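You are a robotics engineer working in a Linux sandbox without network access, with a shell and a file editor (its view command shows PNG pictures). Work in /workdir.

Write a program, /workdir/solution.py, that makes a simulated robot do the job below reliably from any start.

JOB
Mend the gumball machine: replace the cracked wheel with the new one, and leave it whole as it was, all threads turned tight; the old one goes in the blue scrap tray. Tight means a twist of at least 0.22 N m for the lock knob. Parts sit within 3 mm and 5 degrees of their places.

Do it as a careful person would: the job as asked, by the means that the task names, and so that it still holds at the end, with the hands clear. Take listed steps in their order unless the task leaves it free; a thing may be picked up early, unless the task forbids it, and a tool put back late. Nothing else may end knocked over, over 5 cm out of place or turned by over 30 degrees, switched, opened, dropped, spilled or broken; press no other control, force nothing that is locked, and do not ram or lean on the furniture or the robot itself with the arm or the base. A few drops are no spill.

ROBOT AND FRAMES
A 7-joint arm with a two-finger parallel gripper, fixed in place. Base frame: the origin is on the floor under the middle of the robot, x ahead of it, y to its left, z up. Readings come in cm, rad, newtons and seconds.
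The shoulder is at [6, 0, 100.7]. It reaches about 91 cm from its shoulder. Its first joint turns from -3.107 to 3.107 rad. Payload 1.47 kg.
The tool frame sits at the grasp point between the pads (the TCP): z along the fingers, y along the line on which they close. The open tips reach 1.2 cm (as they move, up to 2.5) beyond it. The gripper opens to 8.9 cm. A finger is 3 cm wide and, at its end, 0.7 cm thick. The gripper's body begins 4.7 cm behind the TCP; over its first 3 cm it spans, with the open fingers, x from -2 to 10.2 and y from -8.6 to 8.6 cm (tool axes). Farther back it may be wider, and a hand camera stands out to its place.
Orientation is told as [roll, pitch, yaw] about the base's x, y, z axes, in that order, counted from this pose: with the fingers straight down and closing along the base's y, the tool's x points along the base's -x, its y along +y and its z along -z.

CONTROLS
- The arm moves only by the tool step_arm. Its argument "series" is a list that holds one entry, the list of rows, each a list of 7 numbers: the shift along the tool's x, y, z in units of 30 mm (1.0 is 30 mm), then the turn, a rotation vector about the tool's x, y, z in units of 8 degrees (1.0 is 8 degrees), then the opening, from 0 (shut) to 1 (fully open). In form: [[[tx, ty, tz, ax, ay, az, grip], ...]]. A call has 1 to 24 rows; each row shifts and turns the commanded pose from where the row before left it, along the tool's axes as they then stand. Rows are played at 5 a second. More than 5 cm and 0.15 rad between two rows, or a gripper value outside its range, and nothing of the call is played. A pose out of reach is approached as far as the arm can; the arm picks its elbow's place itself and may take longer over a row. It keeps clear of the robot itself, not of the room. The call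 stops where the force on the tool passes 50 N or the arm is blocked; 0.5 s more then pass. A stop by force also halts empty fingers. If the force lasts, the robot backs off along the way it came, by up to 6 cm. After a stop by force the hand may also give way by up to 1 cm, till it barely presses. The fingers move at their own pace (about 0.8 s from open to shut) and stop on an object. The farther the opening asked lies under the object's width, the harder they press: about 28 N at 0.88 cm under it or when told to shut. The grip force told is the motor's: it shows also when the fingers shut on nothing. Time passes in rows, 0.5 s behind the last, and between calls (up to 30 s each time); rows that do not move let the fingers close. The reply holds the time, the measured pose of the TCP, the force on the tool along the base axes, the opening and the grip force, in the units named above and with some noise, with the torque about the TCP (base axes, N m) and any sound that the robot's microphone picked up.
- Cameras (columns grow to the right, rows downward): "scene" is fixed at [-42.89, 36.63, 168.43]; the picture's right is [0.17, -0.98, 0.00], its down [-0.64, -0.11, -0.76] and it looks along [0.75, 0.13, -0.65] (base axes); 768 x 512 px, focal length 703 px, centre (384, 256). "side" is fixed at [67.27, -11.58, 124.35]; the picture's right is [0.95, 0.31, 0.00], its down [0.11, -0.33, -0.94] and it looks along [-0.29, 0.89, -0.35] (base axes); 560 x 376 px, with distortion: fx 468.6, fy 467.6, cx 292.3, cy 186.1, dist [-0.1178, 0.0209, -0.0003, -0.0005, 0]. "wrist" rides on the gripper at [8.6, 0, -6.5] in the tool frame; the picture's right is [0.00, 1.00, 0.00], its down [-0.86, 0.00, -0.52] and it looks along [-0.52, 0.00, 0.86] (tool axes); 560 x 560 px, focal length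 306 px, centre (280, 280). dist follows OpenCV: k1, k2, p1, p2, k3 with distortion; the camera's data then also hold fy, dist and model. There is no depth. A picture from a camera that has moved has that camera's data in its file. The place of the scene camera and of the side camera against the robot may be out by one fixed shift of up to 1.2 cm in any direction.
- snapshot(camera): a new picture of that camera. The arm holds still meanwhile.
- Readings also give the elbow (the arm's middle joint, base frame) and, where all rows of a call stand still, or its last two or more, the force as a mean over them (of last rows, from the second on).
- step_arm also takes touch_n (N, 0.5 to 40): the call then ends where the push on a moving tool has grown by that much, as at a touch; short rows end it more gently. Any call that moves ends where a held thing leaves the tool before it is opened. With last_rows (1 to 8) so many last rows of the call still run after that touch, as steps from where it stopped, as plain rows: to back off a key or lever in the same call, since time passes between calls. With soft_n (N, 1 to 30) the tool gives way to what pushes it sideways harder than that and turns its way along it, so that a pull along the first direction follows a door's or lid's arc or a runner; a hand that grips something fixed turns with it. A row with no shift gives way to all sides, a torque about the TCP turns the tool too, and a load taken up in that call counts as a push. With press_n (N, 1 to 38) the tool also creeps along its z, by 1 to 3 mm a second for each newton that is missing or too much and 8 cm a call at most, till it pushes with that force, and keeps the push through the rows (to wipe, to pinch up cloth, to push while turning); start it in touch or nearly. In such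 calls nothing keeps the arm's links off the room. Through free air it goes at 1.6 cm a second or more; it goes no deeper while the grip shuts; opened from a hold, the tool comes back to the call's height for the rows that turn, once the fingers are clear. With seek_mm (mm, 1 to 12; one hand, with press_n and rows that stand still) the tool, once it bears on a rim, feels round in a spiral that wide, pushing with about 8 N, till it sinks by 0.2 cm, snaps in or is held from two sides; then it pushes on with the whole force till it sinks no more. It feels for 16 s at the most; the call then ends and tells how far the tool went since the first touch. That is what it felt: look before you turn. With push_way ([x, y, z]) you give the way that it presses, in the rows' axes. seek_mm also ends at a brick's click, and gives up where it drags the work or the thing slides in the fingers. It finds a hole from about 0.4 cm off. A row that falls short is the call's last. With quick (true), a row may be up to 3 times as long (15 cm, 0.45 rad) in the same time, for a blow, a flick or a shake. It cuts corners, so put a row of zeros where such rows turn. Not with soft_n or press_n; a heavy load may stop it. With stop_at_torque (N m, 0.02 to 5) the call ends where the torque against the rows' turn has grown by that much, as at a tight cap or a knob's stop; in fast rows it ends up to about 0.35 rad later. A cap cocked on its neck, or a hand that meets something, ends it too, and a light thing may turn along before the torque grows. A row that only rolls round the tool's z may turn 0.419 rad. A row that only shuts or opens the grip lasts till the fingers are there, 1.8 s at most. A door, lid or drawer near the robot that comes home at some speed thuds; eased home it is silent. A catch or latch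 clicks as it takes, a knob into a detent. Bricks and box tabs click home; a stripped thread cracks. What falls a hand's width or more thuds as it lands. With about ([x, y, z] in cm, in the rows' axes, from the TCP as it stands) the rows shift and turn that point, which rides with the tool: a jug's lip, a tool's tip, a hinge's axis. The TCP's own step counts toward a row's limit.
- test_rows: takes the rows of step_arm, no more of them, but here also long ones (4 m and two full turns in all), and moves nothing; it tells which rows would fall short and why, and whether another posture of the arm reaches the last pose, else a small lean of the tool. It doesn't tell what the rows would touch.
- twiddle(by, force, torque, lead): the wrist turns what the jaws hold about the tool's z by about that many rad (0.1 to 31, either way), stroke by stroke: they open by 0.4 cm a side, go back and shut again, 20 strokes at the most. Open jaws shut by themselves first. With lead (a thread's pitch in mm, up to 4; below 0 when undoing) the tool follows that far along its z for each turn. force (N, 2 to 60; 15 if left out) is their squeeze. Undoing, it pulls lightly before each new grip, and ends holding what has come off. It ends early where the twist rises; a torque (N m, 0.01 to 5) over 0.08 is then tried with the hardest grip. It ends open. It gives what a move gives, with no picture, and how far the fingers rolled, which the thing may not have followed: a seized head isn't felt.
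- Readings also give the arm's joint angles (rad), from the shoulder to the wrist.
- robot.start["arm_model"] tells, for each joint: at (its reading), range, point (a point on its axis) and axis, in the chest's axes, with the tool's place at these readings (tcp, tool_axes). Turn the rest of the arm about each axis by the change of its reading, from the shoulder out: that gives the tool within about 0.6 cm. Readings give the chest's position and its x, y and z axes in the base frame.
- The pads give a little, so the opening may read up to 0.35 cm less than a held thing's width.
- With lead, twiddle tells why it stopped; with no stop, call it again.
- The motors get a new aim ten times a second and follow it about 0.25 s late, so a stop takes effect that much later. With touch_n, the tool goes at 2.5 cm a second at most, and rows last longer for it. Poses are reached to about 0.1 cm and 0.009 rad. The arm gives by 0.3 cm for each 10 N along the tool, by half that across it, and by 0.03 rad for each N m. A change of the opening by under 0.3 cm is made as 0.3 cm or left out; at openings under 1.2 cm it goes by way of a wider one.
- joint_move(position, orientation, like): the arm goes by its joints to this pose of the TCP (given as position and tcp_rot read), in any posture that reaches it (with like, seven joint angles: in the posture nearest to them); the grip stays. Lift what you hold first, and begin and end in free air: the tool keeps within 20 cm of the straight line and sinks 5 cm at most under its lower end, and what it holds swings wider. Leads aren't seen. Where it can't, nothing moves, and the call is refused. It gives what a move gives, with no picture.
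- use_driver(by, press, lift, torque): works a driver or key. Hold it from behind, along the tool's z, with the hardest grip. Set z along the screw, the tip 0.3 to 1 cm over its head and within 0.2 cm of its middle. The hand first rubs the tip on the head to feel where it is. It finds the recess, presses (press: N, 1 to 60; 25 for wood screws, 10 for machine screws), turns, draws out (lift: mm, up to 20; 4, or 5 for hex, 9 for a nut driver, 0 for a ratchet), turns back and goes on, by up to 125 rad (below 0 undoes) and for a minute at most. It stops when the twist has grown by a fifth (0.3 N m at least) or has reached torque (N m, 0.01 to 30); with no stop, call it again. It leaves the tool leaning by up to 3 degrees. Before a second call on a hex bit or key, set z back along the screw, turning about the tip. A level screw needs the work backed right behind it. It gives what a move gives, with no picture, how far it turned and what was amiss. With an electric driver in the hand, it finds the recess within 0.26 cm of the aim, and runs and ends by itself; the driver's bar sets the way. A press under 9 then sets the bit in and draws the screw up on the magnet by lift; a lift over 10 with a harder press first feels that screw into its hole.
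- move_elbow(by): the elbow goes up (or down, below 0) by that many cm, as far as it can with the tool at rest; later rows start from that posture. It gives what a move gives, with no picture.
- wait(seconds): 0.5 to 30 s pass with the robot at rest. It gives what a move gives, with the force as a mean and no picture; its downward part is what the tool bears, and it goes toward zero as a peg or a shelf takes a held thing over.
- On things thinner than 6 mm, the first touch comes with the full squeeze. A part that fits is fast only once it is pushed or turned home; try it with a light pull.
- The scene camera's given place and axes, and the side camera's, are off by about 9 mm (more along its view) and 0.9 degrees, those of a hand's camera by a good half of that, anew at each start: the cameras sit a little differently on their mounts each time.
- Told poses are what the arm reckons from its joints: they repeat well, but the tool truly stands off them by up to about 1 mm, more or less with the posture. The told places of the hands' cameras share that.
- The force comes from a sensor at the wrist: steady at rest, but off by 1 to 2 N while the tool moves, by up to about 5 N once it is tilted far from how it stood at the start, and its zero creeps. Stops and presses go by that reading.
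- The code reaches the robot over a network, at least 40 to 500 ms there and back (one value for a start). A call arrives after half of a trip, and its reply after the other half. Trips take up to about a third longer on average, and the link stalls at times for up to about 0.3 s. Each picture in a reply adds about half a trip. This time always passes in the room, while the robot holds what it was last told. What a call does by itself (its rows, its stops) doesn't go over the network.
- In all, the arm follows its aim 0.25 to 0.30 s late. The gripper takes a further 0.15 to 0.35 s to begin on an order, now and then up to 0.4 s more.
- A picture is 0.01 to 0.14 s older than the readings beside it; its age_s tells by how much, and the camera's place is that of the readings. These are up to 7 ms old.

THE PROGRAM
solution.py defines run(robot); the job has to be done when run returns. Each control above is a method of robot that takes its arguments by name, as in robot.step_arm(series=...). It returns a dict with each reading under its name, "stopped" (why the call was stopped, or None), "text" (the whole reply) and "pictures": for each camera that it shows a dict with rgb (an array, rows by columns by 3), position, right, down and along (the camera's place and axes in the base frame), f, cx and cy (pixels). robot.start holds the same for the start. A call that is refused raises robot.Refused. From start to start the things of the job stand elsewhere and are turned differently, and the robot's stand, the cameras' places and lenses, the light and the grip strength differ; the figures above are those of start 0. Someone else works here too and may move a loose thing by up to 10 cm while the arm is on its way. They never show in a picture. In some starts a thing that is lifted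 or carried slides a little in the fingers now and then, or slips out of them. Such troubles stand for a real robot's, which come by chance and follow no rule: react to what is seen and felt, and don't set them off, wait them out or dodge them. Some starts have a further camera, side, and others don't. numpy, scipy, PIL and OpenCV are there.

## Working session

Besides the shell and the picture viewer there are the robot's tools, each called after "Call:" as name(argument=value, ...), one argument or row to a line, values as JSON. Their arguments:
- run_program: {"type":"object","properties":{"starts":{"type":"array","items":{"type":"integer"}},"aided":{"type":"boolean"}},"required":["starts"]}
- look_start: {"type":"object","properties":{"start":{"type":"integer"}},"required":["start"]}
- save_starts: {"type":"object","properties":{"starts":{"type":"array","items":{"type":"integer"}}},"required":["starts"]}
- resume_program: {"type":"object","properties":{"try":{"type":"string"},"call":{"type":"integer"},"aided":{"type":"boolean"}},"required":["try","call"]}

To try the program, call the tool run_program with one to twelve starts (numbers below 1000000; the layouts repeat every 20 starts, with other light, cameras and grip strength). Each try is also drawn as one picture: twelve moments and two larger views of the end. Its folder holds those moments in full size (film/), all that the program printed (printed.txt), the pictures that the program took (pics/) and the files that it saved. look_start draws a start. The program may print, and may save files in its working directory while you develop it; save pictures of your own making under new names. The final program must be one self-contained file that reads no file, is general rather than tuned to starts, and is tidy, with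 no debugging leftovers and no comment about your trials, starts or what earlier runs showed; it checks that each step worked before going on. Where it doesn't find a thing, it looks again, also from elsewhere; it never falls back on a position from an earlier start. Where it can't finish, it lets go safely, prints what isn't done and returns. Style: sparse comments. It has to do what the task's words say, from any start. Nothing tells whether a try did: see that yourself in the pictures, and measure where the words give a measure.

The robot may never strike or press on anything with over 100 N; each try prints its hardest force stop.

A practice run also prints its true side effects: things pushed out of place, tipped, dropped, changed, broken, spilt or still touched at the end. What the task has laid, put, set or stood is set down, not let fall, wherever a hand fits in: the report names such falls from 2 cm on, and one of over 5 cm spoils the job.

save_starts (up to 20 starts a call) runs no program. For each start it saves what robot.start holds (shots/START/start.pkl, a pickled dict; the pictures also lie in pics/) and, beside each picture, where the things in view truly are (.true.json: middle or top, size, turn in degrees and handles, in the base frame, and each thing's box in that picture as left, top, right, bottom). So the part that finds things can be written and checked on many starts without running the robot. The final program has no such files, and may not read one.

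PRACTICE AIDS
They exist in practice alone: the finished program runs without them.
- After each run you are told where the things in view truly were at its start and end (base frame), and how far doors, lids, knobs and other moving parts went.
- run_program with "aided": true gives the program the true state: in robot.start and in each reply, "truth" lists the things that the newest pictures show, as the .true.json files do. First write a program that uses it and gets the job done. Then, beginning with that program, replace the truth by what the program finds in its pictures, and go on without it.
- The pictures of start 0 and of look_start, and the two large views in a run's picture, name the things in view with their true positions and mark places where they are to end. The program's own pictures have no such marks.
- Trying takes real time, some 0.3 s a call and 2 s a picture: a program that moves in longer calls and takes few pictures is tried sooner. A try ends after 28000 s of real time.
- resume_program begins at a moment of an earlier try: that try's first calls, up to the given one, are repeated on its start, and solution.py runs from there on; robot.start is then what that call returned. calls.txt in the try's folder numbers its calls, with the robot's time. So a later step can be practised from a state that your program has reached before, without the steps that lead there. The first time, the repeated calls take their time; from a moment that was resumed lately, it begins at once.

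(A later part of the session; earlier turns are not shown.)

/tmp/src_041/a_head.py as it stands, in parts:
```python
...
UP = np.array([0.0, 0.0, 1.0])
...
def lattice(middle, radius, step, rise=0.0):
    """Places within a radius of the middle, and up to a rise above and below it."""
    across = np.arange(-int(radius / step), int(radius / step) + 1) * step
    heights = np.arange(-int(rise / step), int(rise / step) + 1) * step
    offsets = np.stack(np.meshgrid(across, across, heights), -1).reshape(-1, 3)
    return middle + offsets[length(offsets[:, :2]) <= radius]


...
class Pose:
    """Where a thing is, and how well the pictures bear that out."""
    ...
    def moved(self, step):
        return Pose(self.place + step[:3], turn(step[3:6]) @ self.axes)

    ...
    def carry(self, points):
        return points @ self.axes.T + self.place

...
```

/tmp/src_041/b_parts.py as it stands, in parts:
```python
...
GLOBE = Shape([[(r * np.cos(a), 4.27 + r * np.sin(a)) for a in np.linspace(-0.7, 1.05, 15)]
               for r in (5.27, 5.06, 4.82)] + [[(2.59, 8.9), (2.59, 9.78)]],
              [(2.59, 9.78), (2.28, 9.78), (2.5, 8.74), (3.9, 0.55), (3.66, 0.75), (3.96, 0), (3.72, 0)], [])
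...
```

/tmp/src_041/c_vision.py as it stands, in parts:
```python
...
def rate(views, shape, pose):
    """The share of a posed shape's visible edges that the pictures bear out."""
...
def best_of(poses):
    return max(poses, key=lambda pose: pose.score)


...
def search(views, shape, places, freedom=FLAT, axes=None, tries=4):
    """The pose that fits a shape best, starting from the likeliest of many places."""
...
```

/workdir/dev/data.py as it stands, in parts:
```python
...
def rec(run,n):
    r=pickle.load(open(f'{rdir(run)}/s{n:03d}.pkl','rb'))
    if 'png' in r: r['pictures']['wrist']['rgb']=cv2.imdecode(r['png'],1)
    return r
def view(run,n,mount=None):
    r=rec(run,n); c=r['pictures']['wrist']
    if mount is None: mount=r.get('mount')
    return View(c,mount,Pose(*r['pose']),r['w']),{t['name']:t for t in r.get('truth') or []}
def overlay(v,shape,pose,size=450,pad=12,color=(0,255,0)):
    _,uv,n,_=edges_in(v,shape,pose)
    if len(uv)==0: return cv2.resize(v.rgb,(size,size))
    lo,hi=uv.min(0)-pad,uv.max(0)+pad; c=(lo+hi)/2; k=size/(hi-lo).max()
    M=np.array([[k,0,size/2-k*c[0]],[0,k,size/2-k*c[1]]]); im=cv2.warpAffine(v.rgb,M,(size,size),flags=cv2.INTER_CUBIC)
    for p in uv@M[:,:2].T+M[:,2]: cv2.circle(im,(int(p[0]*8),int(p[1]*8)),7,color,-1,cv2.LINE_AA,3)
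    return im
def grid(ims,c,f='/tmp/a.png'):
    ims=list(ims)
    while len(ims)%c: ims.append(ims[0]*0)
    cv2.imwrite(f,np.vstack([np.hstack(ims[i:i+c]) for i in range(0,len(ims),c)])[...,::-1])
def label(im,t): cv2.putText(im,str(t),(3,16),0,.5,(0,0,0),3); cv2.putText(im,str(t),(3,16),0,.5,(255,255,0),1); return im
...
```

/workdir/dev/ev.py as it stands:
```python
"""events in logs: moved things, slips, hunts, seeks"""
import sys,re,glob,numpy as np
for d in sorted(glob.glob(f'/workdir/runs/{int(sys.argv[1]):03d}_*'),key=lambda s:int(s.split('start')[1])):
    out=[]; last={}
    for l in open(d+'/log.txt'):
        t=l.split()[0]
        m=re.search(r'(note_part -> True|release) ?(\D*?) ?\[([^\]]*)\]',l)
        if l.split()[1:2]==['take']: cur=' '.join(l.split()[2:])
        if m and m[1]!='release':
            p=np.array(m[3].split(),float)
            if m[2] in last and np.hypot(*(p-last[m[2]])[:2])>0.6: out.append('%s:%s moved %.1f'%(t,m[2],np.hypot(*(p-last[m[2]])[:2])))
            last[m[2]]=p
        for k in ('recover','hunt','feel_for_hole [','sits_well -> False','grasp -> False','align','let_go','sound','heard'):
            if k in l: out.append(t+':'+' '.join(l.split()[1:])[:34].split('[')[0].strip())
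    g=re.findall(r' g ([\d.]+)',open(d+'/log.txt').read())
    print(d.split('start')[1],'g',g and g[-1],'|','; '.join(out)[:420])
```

Call:
run_program(
  starts=[27,30,34,36,40,41,42,43,44,45,46,47],
  aided=true,
)

```text
start 27: the program ran to its end; ended at 783 s after 444 calls; force stops 0; side effects: none; picture: runs/041_start27/film.png
truly, at the start (base frame, cm): new wheel middle [34.7, 52.2, 75.0], turned 113.0 degrees; baffle plate middle [42.4, 43.1, 81.5], turned -45.0 degrees; clear globe middle [42.4, 43.1, 85.9], turned -45.0 degrees; globe lid middle [42.4, 43.1, 91.3], turned -45.0 degrees; lock knob middle [42.4, 43.1, 93.4], turned -45.0 degrees; cracked wheel middle [42.4, 43.1, 79.6], turned -45.0 degrees; blue scrap tray top [26.0, 67.1, 74.4], turned -10.0 degrees; drawer lock key middle [37.8, -6.3, 82.8], turned to 0.0 degrees (shut 0.0, open 90.0); coin middle [41.1, -10.6, 82.1], turned -58.0 degrees; coin middle [46.7, -8.8, 82.1], turned 81.0 degrees; coin middle [42.3, -11.3, 82.3], turned -117.0 degrees; coin middle [39.1, -12.6, 82.1], turned 79.0 degrees; minus key middle [59.3, -11.4, 92.7], slid to -0.0 (shut 0.0, open 0.3); void key middle [58.0, -12.6, 92.7], slid to -0.0 (shut 0.0, open 0.3); coin middle [42.9, -12.5, 82.1], turned -81.0 degrees; number 0 key middle [55.4, -15.2, 92.7], slid to -0.0 (shut 0.0, open 0.3)
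truly, at the end (base frame, cm): new wheel middle [42.4, 43.0, 79.6], turned 78.0 degrees; baffle plate middle [42.3, 43.0, 81.5], turned -43.0 degrees; clear globe middle [42.3, 43.1, 85.9], turned -42.0 degrees; globe lid middle [42.3, 43.0, 91.3], turned -42.0 degrees; lock knob middle [42.3, 43.0, 93.4], turned 74.0 degrees; cracked wheel middle [26.3, 67.4, 75.4], turned -14.0 degrees; blue scrap tray top [26.0, 67.1, 74.4], turned -10.0 degrees; machine body middle [41.9, 42.6, 83.7], turned -43.0 degrees
truly, parts that move: drawer lock key turns from 0 (shut) to 90 (open) degrees: 0 at the start, 0 to 0 on the way, 0 at the end; minus key slides from 0 (shut) to 3 (open) mm: -0 at the start, -0 to -0 on the way, -0 at the end; void key slides from 0 (shut) to 3 (open) mm: -0 at the start, -0 to -0 on the way, -0 at the end; number 0 key slides from 0 (shut) to 3 (open) mm: -0 at the start, -0 to -0 on the way, -0 at the end
The machine is mended.

start 30: the program ran to its end; ended at 306 s after 184 calls; force stops 0; side effects: none; picture: runs/041_start30/film.png
truly, at the start (base frame, cm): new wheel middle [36.3, 62.8, 75.0], turned -57.0 degrees; baffle plate middle [46.0, 53.7, 81.5], turned -45.0 degrees; clear globe middle [46.0, 53.7, 85.9], turned -45.0 degrees; globe lid middle [46.0, 53.7, 91.3], turned -45.0 degrees; lock knob middle [46.0, 53.7, 93.4], turned -45.0 degrees; cracked wheel middle [46.0, 53.7, 79.6], turned -45.0 degrees; blue scrap tray top [29.6, 77.8, 74.4], turned -52.0 degrees
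truly, at the end (base frame, cm): new wheel middle [36.3, 62.8, 75.0], turned -57.0 degrees; baffle plate middle [46.0, 53.7, 81.5], turned -45.0 degrees; clear globe middle [14.0, 77.5, 78.9], turned -6.0 degrees; globe lid middle [33.0, 54.8, 75.0], turned -20.0 degrees; lock knob middle [27.9, 61.6, 75.0], turned 172.0 degrees; cracked wheel middle [46.0, 53.7, 79.6], turned -45.0 degrees; blue scrap tray top [29.6, 77.8, 74.4], turned -52.0 degrees; blue scrap tray middle [29.6, 77.8, 75.1], turned -52.0 degrees; peg middle [2.8, 91.9, 74.6], turned 50.0 degrees; folded orange t-shirt middle [20.2, 101.4, 77.1], turned -44.0 degrees; folded orange t-shirt middle [19.4, 101.0, 75.0], turned -46.0 degrees; machine body middle [45.6, 53.3, 83.7], turned -45.0 degrees
Once more, as there is no room to lay the globe aside.
Once more, as there is no room to lay the globe aside.
Stopped: there is no room to lay the globe aside. Not done: take the globe off; take the baffle plate off; lay the cracked wheel in the tray; fit the new wheel; fit the baffle plate; fit the globe; fit the lid; screw the lock knob on; tighten the lock knob; look the machine over.

start 34: the program ran to its end; ended at 864 s after 496 calls; force stops 0; side effects: none; picture: runs/041_start34/film.png
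truly, at the start (base frame, cm): new wheel middle [27.0, 45.4, 75.0], turned 114.0 degrees; baffle plate middle [35.3, 36.1, 81.5], turned -45.0 degrees; clear globe middle [35.3, 36.1, 85.9], turned -45.0 degrees; globe lid middle [35.3, 36.1, 91.3], turned -45.0 degrees; lock knob middle [35.3, 36.1, 93.4], turned -45.0 degrees; cracked wheel middle [35.3, 36.1, 79.6], turned -45.0 degrees; blue scrap tray top [15.7, 62.1, 74.4], turned -55.0 degrees; machine body middle [35.0, 35.7, 83.7], turned -45.0 degrees
truly, at the end (base frame, cm): new wheel middle [35.3, 36.1, 79.6], turned 75.0 degrees; baffle plate middle [35.3, 36.1, 81.5], turned -45.0 degrees; clear globe middle [35.4, 36.2, 85.9], turned -43.0 degrees; globe lid middle [35.3, 36.1, 91.3], turned -35.0 degrees; lock knob middle [35.4, 36.1, 93.4], turned 90.0 degrees; cracked wheel middle [15.9, 62.2, 75.4], turned -16.0 degrees; blue scrap tray top [15.7, 62.1, 74.4], turned -55.0 degrees; machine body middle [35.0, 35.7, 83.7], turned -45.0 degrees
Once more, as the lid slipped out of the fingers.
The machine is mended.

start 36: the program ran to its end; ended at 752 s after 451 calls; force stops 0; side effects: none; picture: runs/041_start36/film.png
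truly, at the start (base frame, cm): new wheel middle [30.7, 41.4, 75.0], turned -42.0 degrees; baffle plate middle [46.0, 32.5, 81.5], turned -45.0 degrees; clear globe middle [46.0, 32.5, 85.9], turned -45.0 degrees; globe lid middle [46.0, 32.5, 91.3], turned -45.0 degrees; lock knob middle [46.0, 32.5, 93.4], turned -45.0 degrees; cracked wheel middle [46.0, 32.5, 79.6], turned -45.0 degrees; blue scrap tray top [26.6, 58.0, 74.4], turned -59.0 degrees
truly, at the end (base frame, cm): new wheel middle [46.0, 32.6, 79.6], turned -45.0 degrees; baffle plate middle [45.9, 32.6, 81.5], turned -45.0 degrees; clear globe middle [46.0, 32.6, 85.9], turned -45.0 degrees; globe lid middle [46.0, 32.6, 91.3], turned -45.0 degrees; lock knob middle [46.0, 32.5, 93.4], turned 6.0 degrees; cracked wheel middle [26.8, 58.1, 75.4], turned -14.0 degrees; blue scrap tray top [26.6, 58.0, 74.4], turned -59.0 degrees; machine body middle [45.6, 32.2, 83.7], turned -45.0 degrees
The machine is mended.

start 40: the program ran to its end; ended at 869 s after 499 calls; force stops 0; side effects: none; picture: runs/041_start40/film.png
truly, at the start (base frame, cm): new wheel middle [38.5, 60.1, 75.0], turned -144.0 degrees; baffle plate middle [49.5, 50.2, 81.5], turned -45.0 degrees; clear globe middle [49.5, 50.2, 85.9], turned -45.0 degrees; globe lid middle [49.5, 50.2, 91.3], turned -45.0 degrees; lock knob middle [49.5, 50.2, 93.4], turned -45.0 degrees; cracked wheel middle [49.5, 50.2, 79.6], turned -45.0 degrees; blue scrap tray top [28.8, 71.4, 74.4], turned -28.0 degrees; drawer lock key middle [44.9, 0.8, 82.8], turned to 0.0 degrees (shut 0.0, open 90.0); coin middle [46.2, -5.6, 82.1], turned 79.0 degrees; coin middle [49.3, -4.3, 82.3], turned -117.0 degrees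; coin middle [53.7, -1.7, 82.1], turned 81.0 degrees; coin middle [46.6, -7.1, 82.3], turned 45.0 degrees; coin middle [50.0, -5.4, 82.1], turned -81.0 degrees; coin middle [48.0, -7.4, 82.1], turned 151.0 degrees; coin middle [51.1, -6.2, 82.3], turned -62.0 degrees; double zero key middle [60.6, -10.0, 92.7], slid to -0.0 (shut 0.0, open 0.3)
truly, at the end (base frame, cm): new wheel middle [49.3, 50.1, 79.6], turned -166.0 degrees; baffle plate middle [49.4, 50.1, 81.5], turned -45.0 degrees; clear globe middle [49.4, 50.1, 85.9], turned -45.0 degrees; globe lid middle [49.4, 50.1, 91.3], turned -44.0 degrees; lock knob middle [49.4, 50.1, 93.4], turned 55.0 degrees; cracked wheel middle [29.1, 71.5, 75.4], turned -27.0 degrees; blue scrap tray top [28.8, 71.4, 74.4], turned -28.0 degrees; machine body middle [49.0, 49.7, 83.7], turned -45.0 degrees
truly, parts that move: drawer lock key turns from 0 (shut) to 90 (open) degrees: 0 at the start, 0 to 0 on the way, 0 at the end; double zero key slides from 0 (shut) to 3 (open) mm: -0 at the start, -0 to -0 on the way, -0 at the end
The machine is mended.

start 41: the program ran to its end; ended at 708 s after 446 calls; force stops 0; side effects: none; picture: runs/041_start41/film.png
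truly, at the start (base frame, cm): new wheel middle [46.5, 51.1, 75.0], turned 172.0 degrees; baffle plate middle [53.0, 39.6, 81.5], turned -45.0 degrees; clear globe middle [53.0, 39.6, 85.9], turned -45.0 degrees; globe lid middle [53.0, 39.6, 91.3], turned -45.0 degrees; lock knob middle [53.0, 39.6, 93.4], turned -45.0 degrees; cracked wheel middle [53.0, 39.6, 79.6], turned -45.0 degrees; blue scrap tray top [29.9, 62.1, 74.4], turned -33.0 degrees
truly, at the end (base frame, cm): new wheel middle [53.0, 39.6, 79.6], turned -164.0 degrees; baffle plate middle [53.1, 39.6, 81.5], turned -45.0 degrees; clear globe middle [53.1, 39.6, 85.9], turned -45.0 degrees; globe lid middle [53.1, 39.6, 91.3], turned -45.0 degrees; lock knob middle [53.0, 39.6, 93.4], turned 79.0 degrees; cracked wheel middle [30.2, 61.9, 75.4], turned -56.0 degrees; blue scrap tray top [29.9, 62.1, 74.4], turned -33.0 degrees; machine body middle [52.7, 39.2, 83.7], turned -45.0 degrees
The machine is mended.

start 42: the program ran to its end; ended at 823 s after 493 calls; force stops 0; side effects: none; picture: runs/041_start42/film.png
truly, at the start (base frame, cm): new wheel middle [30.4, 49.9, 75.0], turned 117.0 degrees; baffle plate middle [38.9, 39.6, 81.5], turned -45.0 degrees; clear globe middle [38.9, 39.6, 85.9], turned -45.0 degrees; globe lid middle [38.9, 39.6, 91.3], turned -45.0 degrees; lock knob middle [38.9, 39.6, 93.4], turned -45.0 degrees; cracked wheel middle [38.9, 39.6, 79.6], turned -45.0 degrees; blue scrap tray top [17.0, 61.8, 74.4], turned -19.0 degrees; drawer lock key middle [34.3, -9.8, 82.8], turned to 0.0 degrees (shut 0.0, open 90.0); coin middle [37.6, -14.2, 82.1], turned -58.0 degrees; coin middle [43.1, -12.3, 82.1], turned 81.0 degrees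; minus key middle [55.7, -14.9, 92.7], slid to -0.0 (shut 0.0, open 0.3); void key middle [54.5, -16.1, 92.7], slid to -0.0 (shut 0.0, open 0.3); coin middle [38.7, -14.9, 82.3], turned -117.0 degrees; number 0 key middle [51.8, -18.8, 92.7], slid to -0.0 (shut 0.0, open 0.3)
truly, at the end (base frame, cm): new wheel middle [38.9, 39.6, 79.6], turned 71.0 degrees; baffle plate middle [38.9, 39.6, 81.5], turned -45.0 degrees; clear globe middle [39.0, 39.6, 85.9], turned -45.0 degrees; globe lid middle [38.9, 39.6, 91.3], turned -41.0 degrees; lock knob middle [38.9, 39.6, 93.4], turned -28.0 degrees; cracked wheel middle [17.2, 61.6, 75.4], turned -61.0 degrees; blue scrap tray top [17.0, 61.8, 74.4], turned -19.0 degrees; machine body middle [38.5, 39.2, 83.7], turned -45.0 degrees
truly, parts that move: drawer lock key turns from 0 (shut) to 90 (open) degrees: 0 at the start, 0 to 0 on the way, 0 at the end; minus key slides from 0 (shut) to 3 (open) mm: -0 at the start, -0 to -0 on the way, -0 at the end; void key slides from 0 (shut) to 3 (open) mm: -0 at the start, -0 to -0 on the way, -0 at the end; number 0 key slides from 0 (shut) to 3 (open) mm: -0 at the start, -0 to -0 on the way, -0 at the end
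The machine is mended.

start 43: the program ran to its end; ended at 708 s after 432 calls; force stops 0; side effects: none; picture: runs/041_start43/film.png
truly, at the start (base frame, cm): new wheel middle [26.0, 42.6, 75.0], turned 10.0 degrees; baffle plate middle [42.4, 36.1, 81.5], turned -45.0 degrees; clear globe middle [42.4, 36.1, 85.9], turned -45.0 degrees; globe lid middle [42.4, 36.1, 91.3], turned -45.0 degrees; lock knob middle [42.4, 36.1, 93.4], turned -45.0 degrees; cracked wheel middle [42.4, 36.1, 79.6], turned -45.0 degrees; blue scrap tray top [29.3, 59.3, 74.4], turned -39.0 degrees
truly, at the end (base frame, cm): new wheel middle [42.5, 36.1, 79.6], turned 76.0 degrees; baffle plate middle [42.4, 36.1, 81.5], turned -46.0 degrees; clear globe middle [42.4, 36.1, 85.9], turned -44.0 degrees; globe lid middle [42.4, 36.1, 91.3], turned -44.0 degrees; lock knob middle [42.4, 36.1, 93.4], turned 9.0 degrees; cracked wheel middle [29.6, 59.5, 75.4], turned -21.0 degrees; blue scrap tray top [29.3, 59.3, 74.4], turned -39.0 degrees; machine body middle [42.0, 35.7, 83.7], turned -45.0 degrees; blue scrap tray middle [29.3, 59.3, 75.1], turned -39.0 degrees
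The machine is mended.

start 44: the program ran to its end; ended at 721 s after 503 calls; force stops 0; side effects: none; picture: runs/041_start44/film.png
truly, at the start (base frame, cm): new wheel middle [40.0, 61.2, 75.0], turned 146.0 degrees; baffle plate middle [49.5, 50.2, 81.5], turned -45.0 degrees; clear globe middle [49.5, 50.2, 85.9], turned -45.0 degrees; globe lid middle [49.5, 50.2, 91.3], turned -45.0 degrees; lock knob middle [49.5, 50.2, 93.4], turned -45.0 degrees; cracked wheel middle [49.5, 50.2, 79.6], turned -45.0 degrees; blue scrap tray top [31.1, 75.9, 74.4], turned -20.0 degrees
truly, at the end (base frame, cm): new wheel middle [49.5, 50.2, 79.6], turned -167.0 degrees; baffle plate middle [49.4, 50.2, 81.5], turned -48.0 degrees; clear globe middle [49.5, 50.3, 85.9], turned -44.0 degrees; globe lid middle [49.5, 50.2, 91.3], turned -45.0 degrees; lock knob middle [49.5, 50.2, 93.4], turned 58.0 degrees; cracked wheel middle [31.3, 76.1, 75.4], turned 3.0 degrees; blue scrap tray top [31.1, 75.9, 74.4], turned -20.0 degrees; machine body middle [49.1, 49.8, 83.7], turned -46.0 degrees
The machine is mended.

start 45: the program ran to its end; ended at 719 s after 424 calls; force stops 0; side effects: none; picture: runs/041_start45/film.png
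truly, at the start (base frame, cm): new wheel middle [36.2, 36.0, 75.0], turned -44.0 degrees; baffle plate middle [49.5, 29.0, 81.5], turned -45.0 degrees; clear globe middle [49.5, 29.0, 85.9], turned -45.0 degrees; globe lid middle [49.5, 29.0, 91.3], turned -45.0 degrees; lock knob middle [49.5, 29.0, 93.4], turned -45.0 degrees; cracked wheel middle [49.5, 29.0, 79.6], turned -45.0 degrees; blue scrap tray top [33.4, 52.8, 74.4], turned -20.0 degrees
truly, at the end (base frame, cm): new wheel middle [49.5, 29.0, 79.6], turned -46.0 degrees; baffle plate middle [49.4, 29.0, 81.5], turned -45.0 degrees; clear globe middle [49.5, 29.1, 85.9], turned -45.0 degrees; globe lid middle [49.5, 29.0, 91.3], turned -46.0 degrees; lock knob middle [49.5, 29.0, 93.4], turned 89.0 degrees; cracked wheel middle [33.6, 52.9, 75.4], turned -11.0 degrees; blue scrap tray top [33.4, 52.8, 74.4], turned -20.0 degrees; machine body middle [49.1, 28.6, 83.7], turned -45.0 degrees; blue scrap tray middle [33.4, 52.8, 75.1], turned -20.0 degrees
The machine is mended.

start 46: the program ran to its end; ended at 701 s after 426 calls; force stops 0; side effects: none; picture: runs/041_start46/film.png
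truly, at the start (base frame, cm): new wheel middle [25.4, 56.8, 75.0], turned -77.0 degrees; baffle plate middle [35.3, 43.1, 81.5], turned -45.0 degrees; clear globe middle [35.3, 43.1, 85.9], turned -45.0 degrees; globe lid middle [35.3, 43.1, 91.3], turned -45.0 degrees; lock knob middle [35.3, 43.1, 93.4], turned -45.0 degrees; cracked wheel middle [35.3, 43.1, 79.6], turned -45.0 degrees; blue scrap tray top [8.7, 63.5, 74.4], turned -44.0 degrees; machine body middle [35.0, 42.8, 83.7], turned -45.0 degrees
truly, at the end (base frame, cm): new wheel middle [35.3, 43.1, 79.6], turned -165.0 degrees; baffle plate middle [35.3, 43.2, 81.5], turned -45.0 degrees; clear globe middle [35.4, 43.0, 85.9], turned -46.0 degrees; globe lid middle [35.3, 43.1, 91.3], turned -44.0 degrees; lock knob middle [35.3, 43.1, 93.4], turned 81.0 degrees; cracked wheel middle [8.8, 63.6, 75.4], turned -8.0 degrees; blue scrap tray top [8.7, 63.5, 74.4], turned -44.0 degrees; machine body middle [34.9, 42.7, 83.7], turned -45.0 degrees
The machine is mended.

start 47: the program ran to its end; ended at 685 s after 483 calls; force stops 0; side effects: none; picture: runs/041_start47/film.png
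truly, at the start (base frame, cm): new wheel middle [34.7, 52.2, 75.0], turned 113.0 degrees; baffle plate middle [42.4, 43.1, 81.5], turned -45.0 degrees; clear globe middle [42.4, 43.1, 85.9], turned -45.0 degrees; globe lid middle [42.4, 43.1, 91.3], turned -45.0 degrees; lock knob middle [42.4, 43.1, 93.4], turned -45.0 degrees; cracked wheel middle [42.4, 43.1, 79.6], turned -45.0 degrees; blue scrap tray top [26.0, 67.1, 74.4], turned -10.0 degrees
truly, at the end (base frame, cm): new wheel middle [42.4, 43.1, 79.6], turned 75.0 degrees; baffle plate middle [42.5, 43.1, 81.5], turned -45.0 degrees; clear globe middle [42.4, 43.1, 85.9], turned -45.0 degrees; globe lid middle [42.4, 43.2, 91.3], turned -44.0 degrees; lock knob middle [42.4, 43.1, 93.4], turned 76.0 degrees; cracked wheel middle [26.3, 67.3, 75.4], turned -21.0 degrees; blue scrap tray top [26.0, 67.1, 74.4], turned -10.0 degrees; machine body middle [42.0, 42.8, 83.7], turned -45.0 degrees
The machine is mended.
```

```bash
cd /workdir && python3 dev/ev.py 41; for s in 36 42 43; do echo == $s; grep -A200 'screw_on' runs/041_start$s/log.txt | grep -E 'roll|tighten|note_hold|heard' | cut -c1-150 | (head -3; echo ...; tail -22); done
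```

```text
27 g 28.7 | 403:feel_for_hole
30 g 22.4 | 251:let_go; 276:let_go; 299:let_go
34 g 28.7 | 198:recover lid; 402:feel_for_hole; 483:align baffle plate; 602:feel_for_hole; 621:hunt lock knob; 643:hunt lock knob
36 g 28.8 | 367:align new wheel; 530:feel_for_hole; 549:lock knob moved 0.6; 552:lock knob moved 0.6; 581:feel_for_hole
40 g 26.9 | 411:feel_for_hole; 491:align baffle plate; 608:feel_for_hole; 661:feel_for_hole
41 g 28.7 | 407:feel_for_hole; 511:feel_for_hole
42 g 28.5 | 394:align new wheel; 421:align new wheel; 492:feel_for_hole
43 g 28.6 | 
44 g 28.7 | 359:feel_for_hole; 498:feel_for_hole
45 g 28.7 | 512:feel_for_hole
46 g 28.8 | 450:feel_for_hole; 508:feel_for_hole
47 g 28.8 | 390:feel_for_hole; 408:align baffle plate; 504:feel_for_hole
== 36
 567   note_hold -> hold [0.23 0.04 2.72] [45.96 32.7  94.74] sc 0.51 yaw 159 lean 0.3 ERR [-0.04  0.1   0.24] (true yaw 64.0 tilt 1)
 570    note_hold -> hold [0.19 0.04 2.73] [46.   32.58 94.48] sc 0.52 yaw 158 lean 0.5 ERR [0.   0.08 0.18] (true yaw 64.0 tilt 1)
 577    note_hold -> hold [0.15 0.04 2.75] [46.08 32.47 94.48] sc 0.53 yaw 159 lean 0.3 ERR [-0.02  0.07  0.18] (true yaw 64.0 tilt 0)
...
== 42
 634   note_hold -> hold [0.17 0.04 2.71] [38.88 39.69 94.69] sc 0.50 yaw -142 lean 0.4 ERR [-0.02  0.09 -0.01] (true yaw 20.0 tilt 0)
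 637    note_hold -> hold [0.2  0.05 2.67] [38.87 39.73 94.38] sc 0.53 yaw -142 lean 0.1 ERR [-0.03  0.13  0.08] (true yaw 20.0 tilt 0)
 662     roll 4.55 T 0.02 z 95.63 F [1.  0.5 2.9] k 1.0 92.9 m -45.0 
...
== 43
 529   note_hold -> hold [0.1  0.03 2.73] [42.53 36.24 94.52] sc 0.55 yaw 178 lean 0.3 ERR [0.03 0.04 0.02] (true yaw 80.0 tilt 0)
 532    note_hold -> hold [0.12 0.02 2.73] [42.47 36.16 94.39] sc 0.54 yaw 178 lean 0.3 ERR [-0.03  0.06  0.09] (true yaw 80.0 tilt 0)
 554     roll 4.56 T 0.02 z 95.61 F [ 1.4 -1.7  1.8] k 63.0 92.9 m -45.0 
...
```

```bash
cd /workdir && grep -A80 'take globe' runs/041_start30/log.txt | cut -c1-190 | head -70; grep find_spot runs/041_start30/log.txt; cat dev/data.py
```

```text
 212  take globe
 217     look s13 [ 43.14  52.51 100.03] j [ 0.5  0.4  0.6  1.5 -0.5  1.  -2.2]
 217   note_machine -> True [46.02 53.75 73.99] sc 0.72 yaw -0 lean 0.0 ERR [ 0.07  0.09 -0.01] (true yaw -45.0 tilt 0)
 225   grasp -> True w 5.16 F [0.  0.  0.2] hold [ 3.56  0.   10.7 ] g 22.4
 232  lay_aside globe
 232   find_spot -> [13.99 77.74 73.99]
 241     look s14 [13.76 77.47 89.76] j [ 1.1  1.   0.7  1.1 -0.9  0.8 -2.4]
 241   note_hold -> hold [ 3.56 -0.   10.71] [14.09 79.43 78.65] sc 0.43 yaw 46 lean 8.4 ERR [0.09 0.73 1.05] (true yaw -3.0 tilt 11)
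 247     > [13.85, 77.47, 86.0] F [0.1, 0.3, -0.3] w 4.99 stopped in row 10: the force on the tool changed by as much as was asked; the commanded pose now lies on the row's line, as far alon
 248     > [13.91, 77.48, 85.98] F [-0.2, 0.3, 0.0] w 4.99 stopped in row 3: the force on the tool changed by as much as was asked; the commanded pose now lies on the row's line, as far alon
 249     > [13.87, 77.43, 85.98] F [0.3, 0.4, 0.3] w 4.99 stopped in row 3: the force on the tool changed by as much as was asked; the commanded pose now lies on the row's line, as far along
 251  let_go 
 251   lay_aside globe
 254     > [13.88, 77.48, 85.97] F [0.0, 0.1, 0.1] w 4.99 stopped in row 11: the force on the tool changed by as much as was asked; the commanded pose now lies on the row's line, as far alon
 254   release [14.06 77.81 74.69] sc 0.00 yaw 46 lean 0.1 ERR [0.06 0.21 0.69] (true yaw -5.0 tilt 0) F [0.  0.1 0.1]
 259  take globe
 261     look s15 [13.07 75.49 89.88] j [ 1.1  0.9  0.7  1.1 -0.8  0.9 -2.5]
 261   note_part -> True globe [14.01 77.51 73.99] sc 0.48 yaw 46 lean 0.0 ERR [ 0.11  0.01 -0.01] (true yaw -5.0 tilt 0)
 265     look s16 [13.75 77.16 89.76] j [ 1.1  1.   0.6  1.1 -0.8  0.8 -2.5]
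 265   note_part -> True globe [13.99 77.52 73.99] sc 0.47 yaw 46 lean 0.0 ERR [ 0.09  0.02 -0.01] (true yaw -5.0 tilt 0)
 271     look s17 [13.81 77.15 85.22] j [ 1.2  1.1  0.6  0.9 -0.8  1.  -2.5]
 271   note_part -> True globe [14.   77.51 73.99] sc 0.44 yaw 46 lean 0.0 ERR [ 0.1   0.01 -0.01] (true yaw -5.0 tilt 0)
 274   grasp -> True w 5.04 F [ 0.1  0.2 -0.1] hold [ 3.48  0.   10.72] g 22.4
 276  lay_aside globe
 276  let_go 
 276   lay_aside globe
 279     > [13.82, 77.22, 85.23] F [0.0, 0.5, 0.2] w 5.04 stopped in row 9: the force on the tool changed by as much as was asked; the commanded pose now lies on the row's line, as far along
 279   release [14.02 77.61 73.97] sc 0.00 yaw 46 lean 0.2 ERR [ 0.02  0.01 -0.03] (true yaw -6.0 tilt 0) F [0.  0.5 0.2]
 283  take globe
 285     look s18 [13.1  75.24 89.26] j [ 1.1  0.9  0.7  1.1 -0.8  0.9 -2.5]
 285   note_part -> True globe [13.99 77.48 73.99] sc 0.45 yaw 46 lean 0.0 ERR [ 0.09 -0.02 -0.01] (true yaw -6.0 tilt 0)
 288     look s19 [13.82 77.1  89.8 ] j [ 1.1  1.   0.6  1.1 -0.8  0.8 -2.5]
 288   note_part -> True globe [13.99 77.49 73.99] sc 0.46 yaw 46 lean 0.0 ERR [ 0.09 -0.01 -0.01] (true yaw -6.0 tilt 0)
 294     look s20 [13.87 77.17 85.35] j [ 1.2  1.1  0.6  0.9 -0.8  1.  -2.6]
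 294   note_part -> True globe [14.   77.5  73.99] sc 0.45 yaw 46 lean 0.0 ERR [ 0.1   0.   -0.01] (true yaw -6.0 tilt 0)
 298   grasp -> True w 5.04 F [ 0.1 -0.1 -0.2] hold [ 3.45 -0.   10.78] g 22.4
 299  lay_aside globe
 299  let_go 
 299   lay_aside globe
 302     > [13.79, 77.14, 85.24] F [0.0, 0.0, 0.1] w 5.04 stopped in row 9: the force on the tool changed by as much as was asked; the commanded pose now lies on the row's line, as far along
 302   release [13.92 77.54 73.93] sc 0.00 yaw 46 lean 0.1 ERR [-0.08  0.04 -0.07] (true yaw -6.0 tilt 0) F [0.  0.  0.1]
 166   find_spot -> [27.99 61.74 73.99]
 197   find_spot -> [32.99 54.74 73.99]
 232   find_spot -> [13.99 77.74 73.99]
import sys,glob,pickle,importlib,time,numpy as np,cv2
exec(compile(''.join(open(f).read() for f in sorted(glob.glob('/workdir/src/[a-z]_*.py'))),'sol','exec'),globals())
np.set_printoptions(precision=2,suppress=True,linewidth=170)
def rdir(run):
    a,_,b=str(run).partition('_'); return glob.glob(f'/workdir/runs/{int(a):03d}_*'+(f'start{b}' if b else ''))[0]
def rec(run,n):
    r=pickle.load(open(f'{rdir(run)}/s{n:03d}.pkl','rb'))
    if 'png' in r: r['pictures']['wrist']['rgb']=cv2.imdecode(r['png'],1)
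    return r
def view(run,n,mount=None):
    r=rec(run,n); c=r['pictures']['wrist']
    if mount is None: mount=r.get('mount')
    return View(c,mount,Pose(*r['pose']),r['w']),{t['name']:t for t in r.get('truth') or []}
def overlay(v,shape,pose,size=450,pad=12,color=(0,255,0)):
    _,uv,n,_=edges_in(v,shape,pose)
    if len(uv)==0: return cv2.resize(v.rgb,(size,size))
    lo,hi=uv.min(0)-pad,uv.max(0)+pad; c=(lo+hi)/2; k=size/(hi-lo).max()
    M=np.array([[k,0,size/2-k*c[0]],[0,k,size/2-k*c[1]]]); im=cv2.warpAffine(v.rgb,M,(size,size),flags=cv2.INTER_CUBIC)
    for p in uv@M[:,:2].T+M[:,2]: cv2.circle(im,(int(p[0]*8),int(p[1]*8)),7,color,-1,cv2.LINE_AA,3)
    return im
def grid(ims,c,f='/tmp/a.png'):
    ims=list(ims)
    while len(ims)%c: ims.append(ims[0]*0)
    cv2.imwrite(f,np.vstack([np.hstack(ims[i:i+c]) for i in range(0,len(ims),c)])[...,::-1])
def label(im,t): cv2.putText(im,str(t),(3,16),0,.5,(0,0,0),3); cv2.putText(im,str(t),(3,16),0,.5,(255,255,0),1); return im
def tplace(t):
    c=np.array(t.get('centre',t.get('top')),float)
    if 'foot_top_z' in t: c[2]=t['foot_top_z'][0]
    if t['name']=='machine body': y=np.radians(t['yaw']); c[:2]+=0.5*np.array([-np.sin(y),np.cos(y)])
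    return c
```

View /workdir/runs/041_start30/film.png

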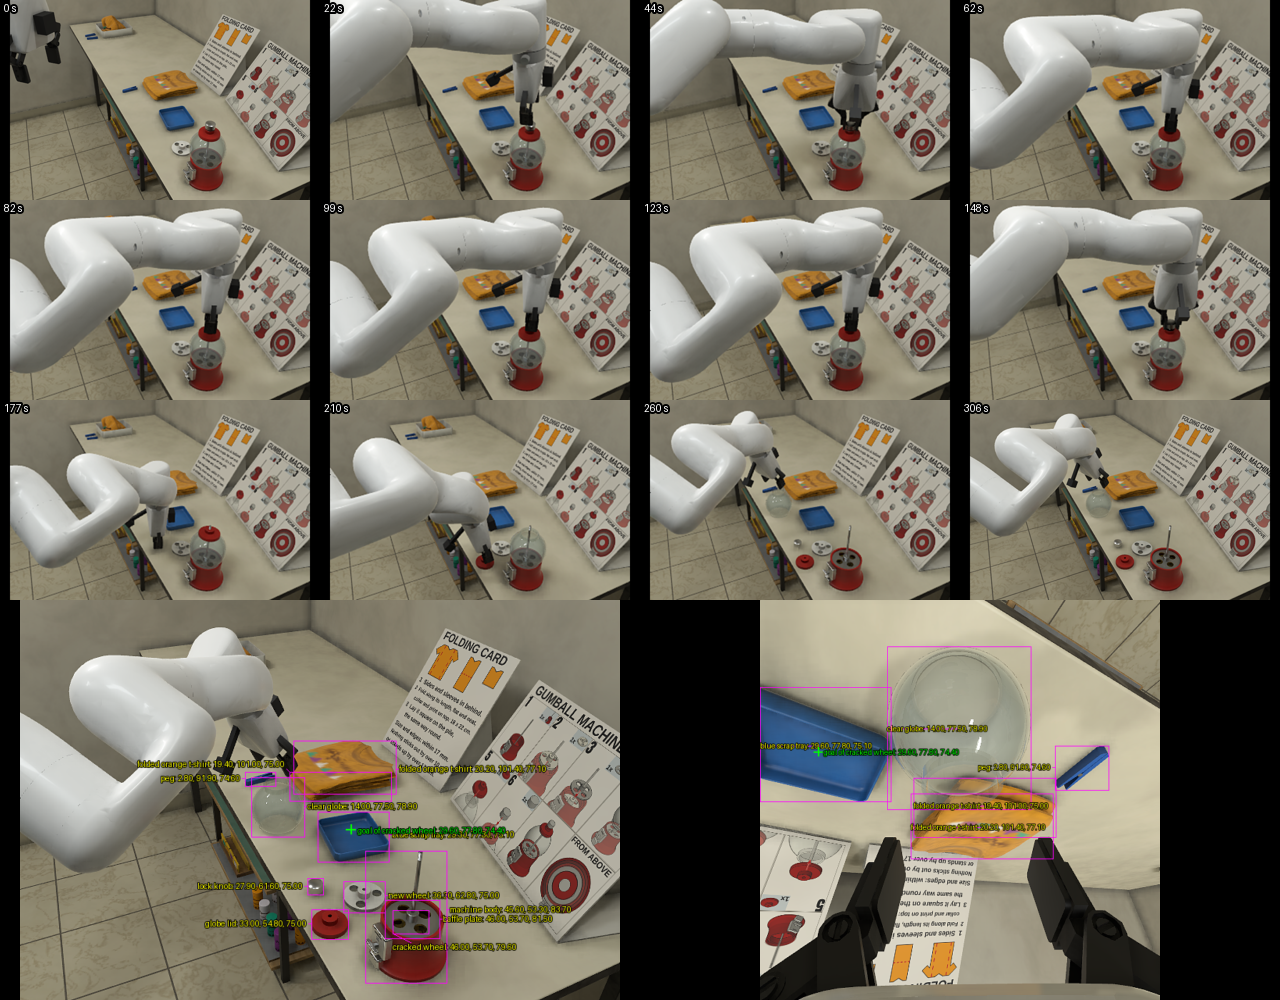

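```bash
cd /workdir && cat > /tmp/q.py <<'E'
import sys; sys.path.insert(0,'dev')
from data import *
v,t=view('41_30',14); r=rec('41_30',14)
hand=Pose(*r['pose']); hold=Pose(*r['held'][1:])
was=hand@hold
print(t['clear globe'])
ims=[label(overlay(v,GLOBE,was),'%.2f'%rate([v],GLOBE,was))]
x,y,z=hand.axes.T
lever=was.place-hand.carry((0.6,0,2.0))
freedom = np.array([[*(0.15 * x), 0, 0, 0], [*(0.2 * z), 0, 0, 0], [*(0.08 * y), 0, 0, 0],
                            [*np.cross(0.02 * y, lever), *(0.02 * y)], [0, 0, 0, *(0.01 * np.cross(y, UP))],
                            [0, 0, 0, *(0.05 * was.axes[:, 2])]])
slides = lattice(np.zeros(3), 0.4, 0.08) @ (x, z, y)
P=[]
for pitch in (0, -3, 3, -6, 6, -10, 10, -15, 15):
    start = was.moved(pitch * freedom[3])
    for drop in (0.3,0.9):
        p=search([v],GLOBE,start.place+slides-drop*UP,freedom,start.axes,1); P.append(p)
        print(pitch,drop,'%.2f'%p.score,p.carry(9.8*UP)-was.carry(9.8*UP),p.place-was.place,'%.1f'%np.degrees(p.lean))
p=best_of(P); ims.append(label(overlay(v,GLOBE,p),'%.2f'%p.score)); ims.append(cv2.resize(v.rgb,(450,450)))
grid(ims,3)
E
python3 /tmp/q.py; for s in 36 42 43; do echo == $s; grep -A200 'screw_on' runs/041_start$s/log.txt | grep -E 'roll|tighten|heard' | cut -c1-100 | tail -18; done
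```

```text
{'name': 'clear globe', 'centre': [14.0, 78.7, 83.5], 'size': [10.6, 10.6, 9.8], 'yaw': -3.0, 'tilt': 11, 'foot_top_z': [77.6, 89.4]}
0 0.3 0.44 [ 0.02  0.05 -0.01] [ 0.01  0.02 -0.01] 8.4
0 0.9 0.32 [ 0.03  0.03 -0.49] [ 0.03  0.03 -0.5 ] 8.5
-3 0.3 0.42 [-0.11 -0.33 -0.09] [0.1  0.25 0.02] 12.1
-3 0.9 0.36 [-0.02 -0.06 -0.54] [ 0.21  0.48 -0.43] 11.9
3 0.3 0.37 [ 0.11  0.33 -0.09] [-0.06 -0.18 -0.15] 5.5
3 0.9 0.24 [ 0.13  0.34 -0.72] [-0.07 -0.2  -0.78] 5.4
-6 0.3 0.37 [-0.18 -0.46 -0.29] [ 0.25  0.64 -0.05] 15.4
-6 0.9 0.36 [-0.1  -0.25 -0.68] [ 0.31  0.76 -0.46] 14.9
6 0.3 0.27 [ 0.13  0.41 -0.17] [-0.25 -0.67 -0.27] 2.7
6 0.9 0.18 [ 0.16  0.4  -0.79] [-0.26 -0.7  -0.89] 2.7
-10 0.3 0.30 [-0.18 -0.37 -0.65] [ 0.51  1.34 -0.2 ] 19.5
-10 0.9 0.31 [-0.16 -0.38 -1.26] [ 0.49  1.36 -0.8 ] 19.5
10 0.3 0.17 [ 0.15  0.47 -0.32] [-0.49 -1.33 -0.41] 3.7
10 0.9 0.15 [ 0.19  0.47 -0.94] [-0.53 -1.36 -1.02] 4.2
-15 0.3 0.18 [-0.17 -0.45 -0.69] [0.84 2.17 0.16] 25.6
-15 0.9 0.20 [-0.21 -0.46 -1.21] [ 0.82  2.13 -0.37] 25.4
15 0.3 0.15 [ 0.18  0.57 -0.82] [-0.83 -2.18 -0.8 ] 9.2
15 0.9 0.12 [ 0.13  0.37 -1.01] [-0.91 -2.4  -0.99] 9.5
== 36
 683     roll 4.55 T 0.03 z 95.31 F [ 0.3 -2.   3. ] k -94.0 92.4 m -45.0 
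 697     roll 3.81 T -0.12 z 95.15 F [0.6 0.4 0.7] k 60.0 92.4 m -45.0 
 697  tighten 
 706     roll 0.10 T 0.20 z 94.36 F [-0.6  2.   0.2] k 55.0 92.4 m -45.0 
 708     roll 0.12 T 0.13 z 94.35 F [-0.2  0.4  0.1] k 49.0 92.4 m -45.0 
 709     roll 0.12 T 0.19 z 94.35 F [-0.4 -0.4  0.1] k 44.0 92.4 m -45.0 
 711     roll 0.12 T 0.19 z 94.36 F [-1.6  1.8  0. ] k 39.0 92.4 m -45.0 
 715     roll 0.12 T 0.18 z 94.36 F [-0.7 -0.7  0.1] k 32.0 92.4 m -45.0 
 723     roll 0.11 T 0.20 z 94.34 F [0.4 0.1 0. ] k 27.0 92.4 m -45.0 
 725     roll 0.12 T 0.15 z 94.34 F [ 0.1 -0.2  0.2] k 21.0 92.4 m -45.0 
 726     roll 0.12 T 0.17 z 94.34 F [2.2 2.6 0.3] k 18.0 92.4 m -45.0 
 728     roll 0.11 T 0.25 z 94.34 F [0.2 0.  0. ] k 12.0 92.4 m -45.0 
 730     roll 0.12 T 0.21 z 94.34 F [3.  1.1 0.3] k 6.0 92.4 m -45.0 
 738     roll 0.11 T 0.15 z 95.29 F [0.4 0.2 0.3] k 6.0 92.4 m -45.0 
 739     roll 0.12 T 0.10 z 95.29 F [0.5 0.  0.1] k 6.0 92.4 m -45.0 
 740     roll 0.12 T 0.15 z 95.28 F [ 0.5 -0.2  0. ] k 6.0 92.4 m -45.0 
 742     roll 0.11 T 0.23 z 95.28 F [ 0.7 -0.1  0.3] k 6.0 92.4 m -45.0 
 743     roll 0.03 T -0.28 z 95.28 F [0.1 0.4 0.3] k 6.0 92.4 m -45.0 
== 42
 735     roll 4.53 T -0.02 z 95.26 F [3.6 0.6 1.9] k 125.0 92.5 m -45.0 
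 748     roll 4.54 T -0.03 z 95.29 F [0.6 0.4 2.6] k -139.0 92.4 m -45.0 
 760     roll 3.74 T -0.09 z 95.17 F [2.7 0.4 0.2] k -4.0 92.4 m -45.0 
 760  tighten 
 772     roll 0.11 T 0.19 z 94.32 F [1.3 0.6 0.3] k -9.0 92.4 m -45.0 
 773     roll 0.12 T 0.14 z 94.32 F [1.  1.2 0.4] k -11.0 92.4 m -45.0 
 775     roll 0.12 T 0.15 z 94.3 F [3.5 0.6 0.2] k -11.0 92.4 m -45.0 
 780     roll 0.11 T 0.16 z 94.29 F [0.7 0.7 0.1] k -12.0 92.4 m -45.0 
 781     roll 0.11 T 0.22 z 94.29 F [1.1 0.8 0.3] k -12.0 92.4 m -45.0 
 788     roll 0.11 T 0.24 z 94.29 F [-0.4 -2.9  0.9] k -13.0 92.4 m -45.0 
 791     roll 0.12 T 0.27 z 94.28 F [ 1.3 -2.8  1.4] k -16.0 92.4 m -45.0 
 794     roll 0.11 T 0.20 z 94.28 F [ 0.9 -0.2  0. ] k -23.0 92.4 m -45.0 
 795     roll 0.12 T 0.30 z 94.28 F [-0.8 -1.7  0.8] k -28.0 92.4 m -45.0 
 797     roll 0.13 T 0.24 z 94.29 F [-2.1  0.2  0.5] k -28.0 92.4 m -45.0 
 809     roll 0.12 T 0.19 z 95.15 F [-1.5  0.4  0.5] k -28.0 92.4 m -45.0 
 811     roll 0.12 T 0.11 z 95.15 F [0.4 0.9 0.2] k -28.0 92.4 m -45.0 
 812     roll 0.12 T 0.13 z 95.15 F [0.7 1.3 0. ] k -28.0 92.4 m -45.0 
 814     roll 0.08 T -0.21 z 95.15 F [0.4 1.5 0. ] k -28.0 92.4 m -45.0 
== 43
 644     roll 4.54 T 0.02 z 95.28 F [-0.8 -2.3  3.7] k -78.0 92.5 m -45.0 
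 658     roll 3.88 T -0.08 z 95.15 F [-0.9  0.9  1.2] k 62.0 92.4 m -45.0 
 658  tighten 
 667     roll 0.11 T 0.21 z 94.3 F [-0.3 -0.7  0.7] k 57.0 92.4 m -45.0 
 668     roll 0.12 T 0.15 z 94.3 F [-0.6 -1.   0.9] k 51.0 92.4 m -45.0 
 670     roll 0.12 T 0.11 z 94.3 F [-1.1 -0.8  0.9] k 44.0 92.4 m -45.0 
 671     roll 0.11 T 0.21 z 94.3 F [-0.8 -0.7  0.8] k 38.0 92.4 m -45.0 
 673     roll 0.12 T 0.25 z 94.27 F [ 1.8 -0.9  0.9] k 35.0 92.4 m -45.0 
 680     roll 0.11 T 0.21 z 94.29 F [-0.6 -0.4  0.6] k 31.0 92.4 m -45.0 
 681     roll 0.12 T 0.16 z 94.29 F [-0.8 -0.1  0.5] k 25.0 92.4 m -45.0 
 683     roll 0.12 T 0.21 z 94.29 F [-2.6 -0.2  1. ] k 20.0 92.4 m -45.0 
 685     roll 0.11 T 0.21 z 94.28 F [-0.6  0.4  0.5] k 15.0 92.4 m -45.0 
 686     roll 0.12 T 0.23 z 94.31 F [-0.7  0.4  0.7] k 9.0 92.4 m -45.0 
 694     roll 0.11 T 0.21 z 95.23 F [-0.1  0.2  0.7] k 9.0 92.4 m -45.0 
 695     roll 0.12 T 0.15 z 95.23 F [0.3 0.3 0.8] k 9.0 92.4 m -45.0 
 697     roll 0.12 T 0.18 z 95.23 F [-0.1  0.2  0.8] k 9.0 92.4 m -45.0 
 698     roll 0.11 T 0.19 z 95.22 F [-0.2  0.2  0.7] k 8.0 92.4 m -45.0 
 699     roll 0.02 T -0.32 z 95.22 F [-0.5  0.6  0.7] k 9.0 92.4 m -45.0 
```

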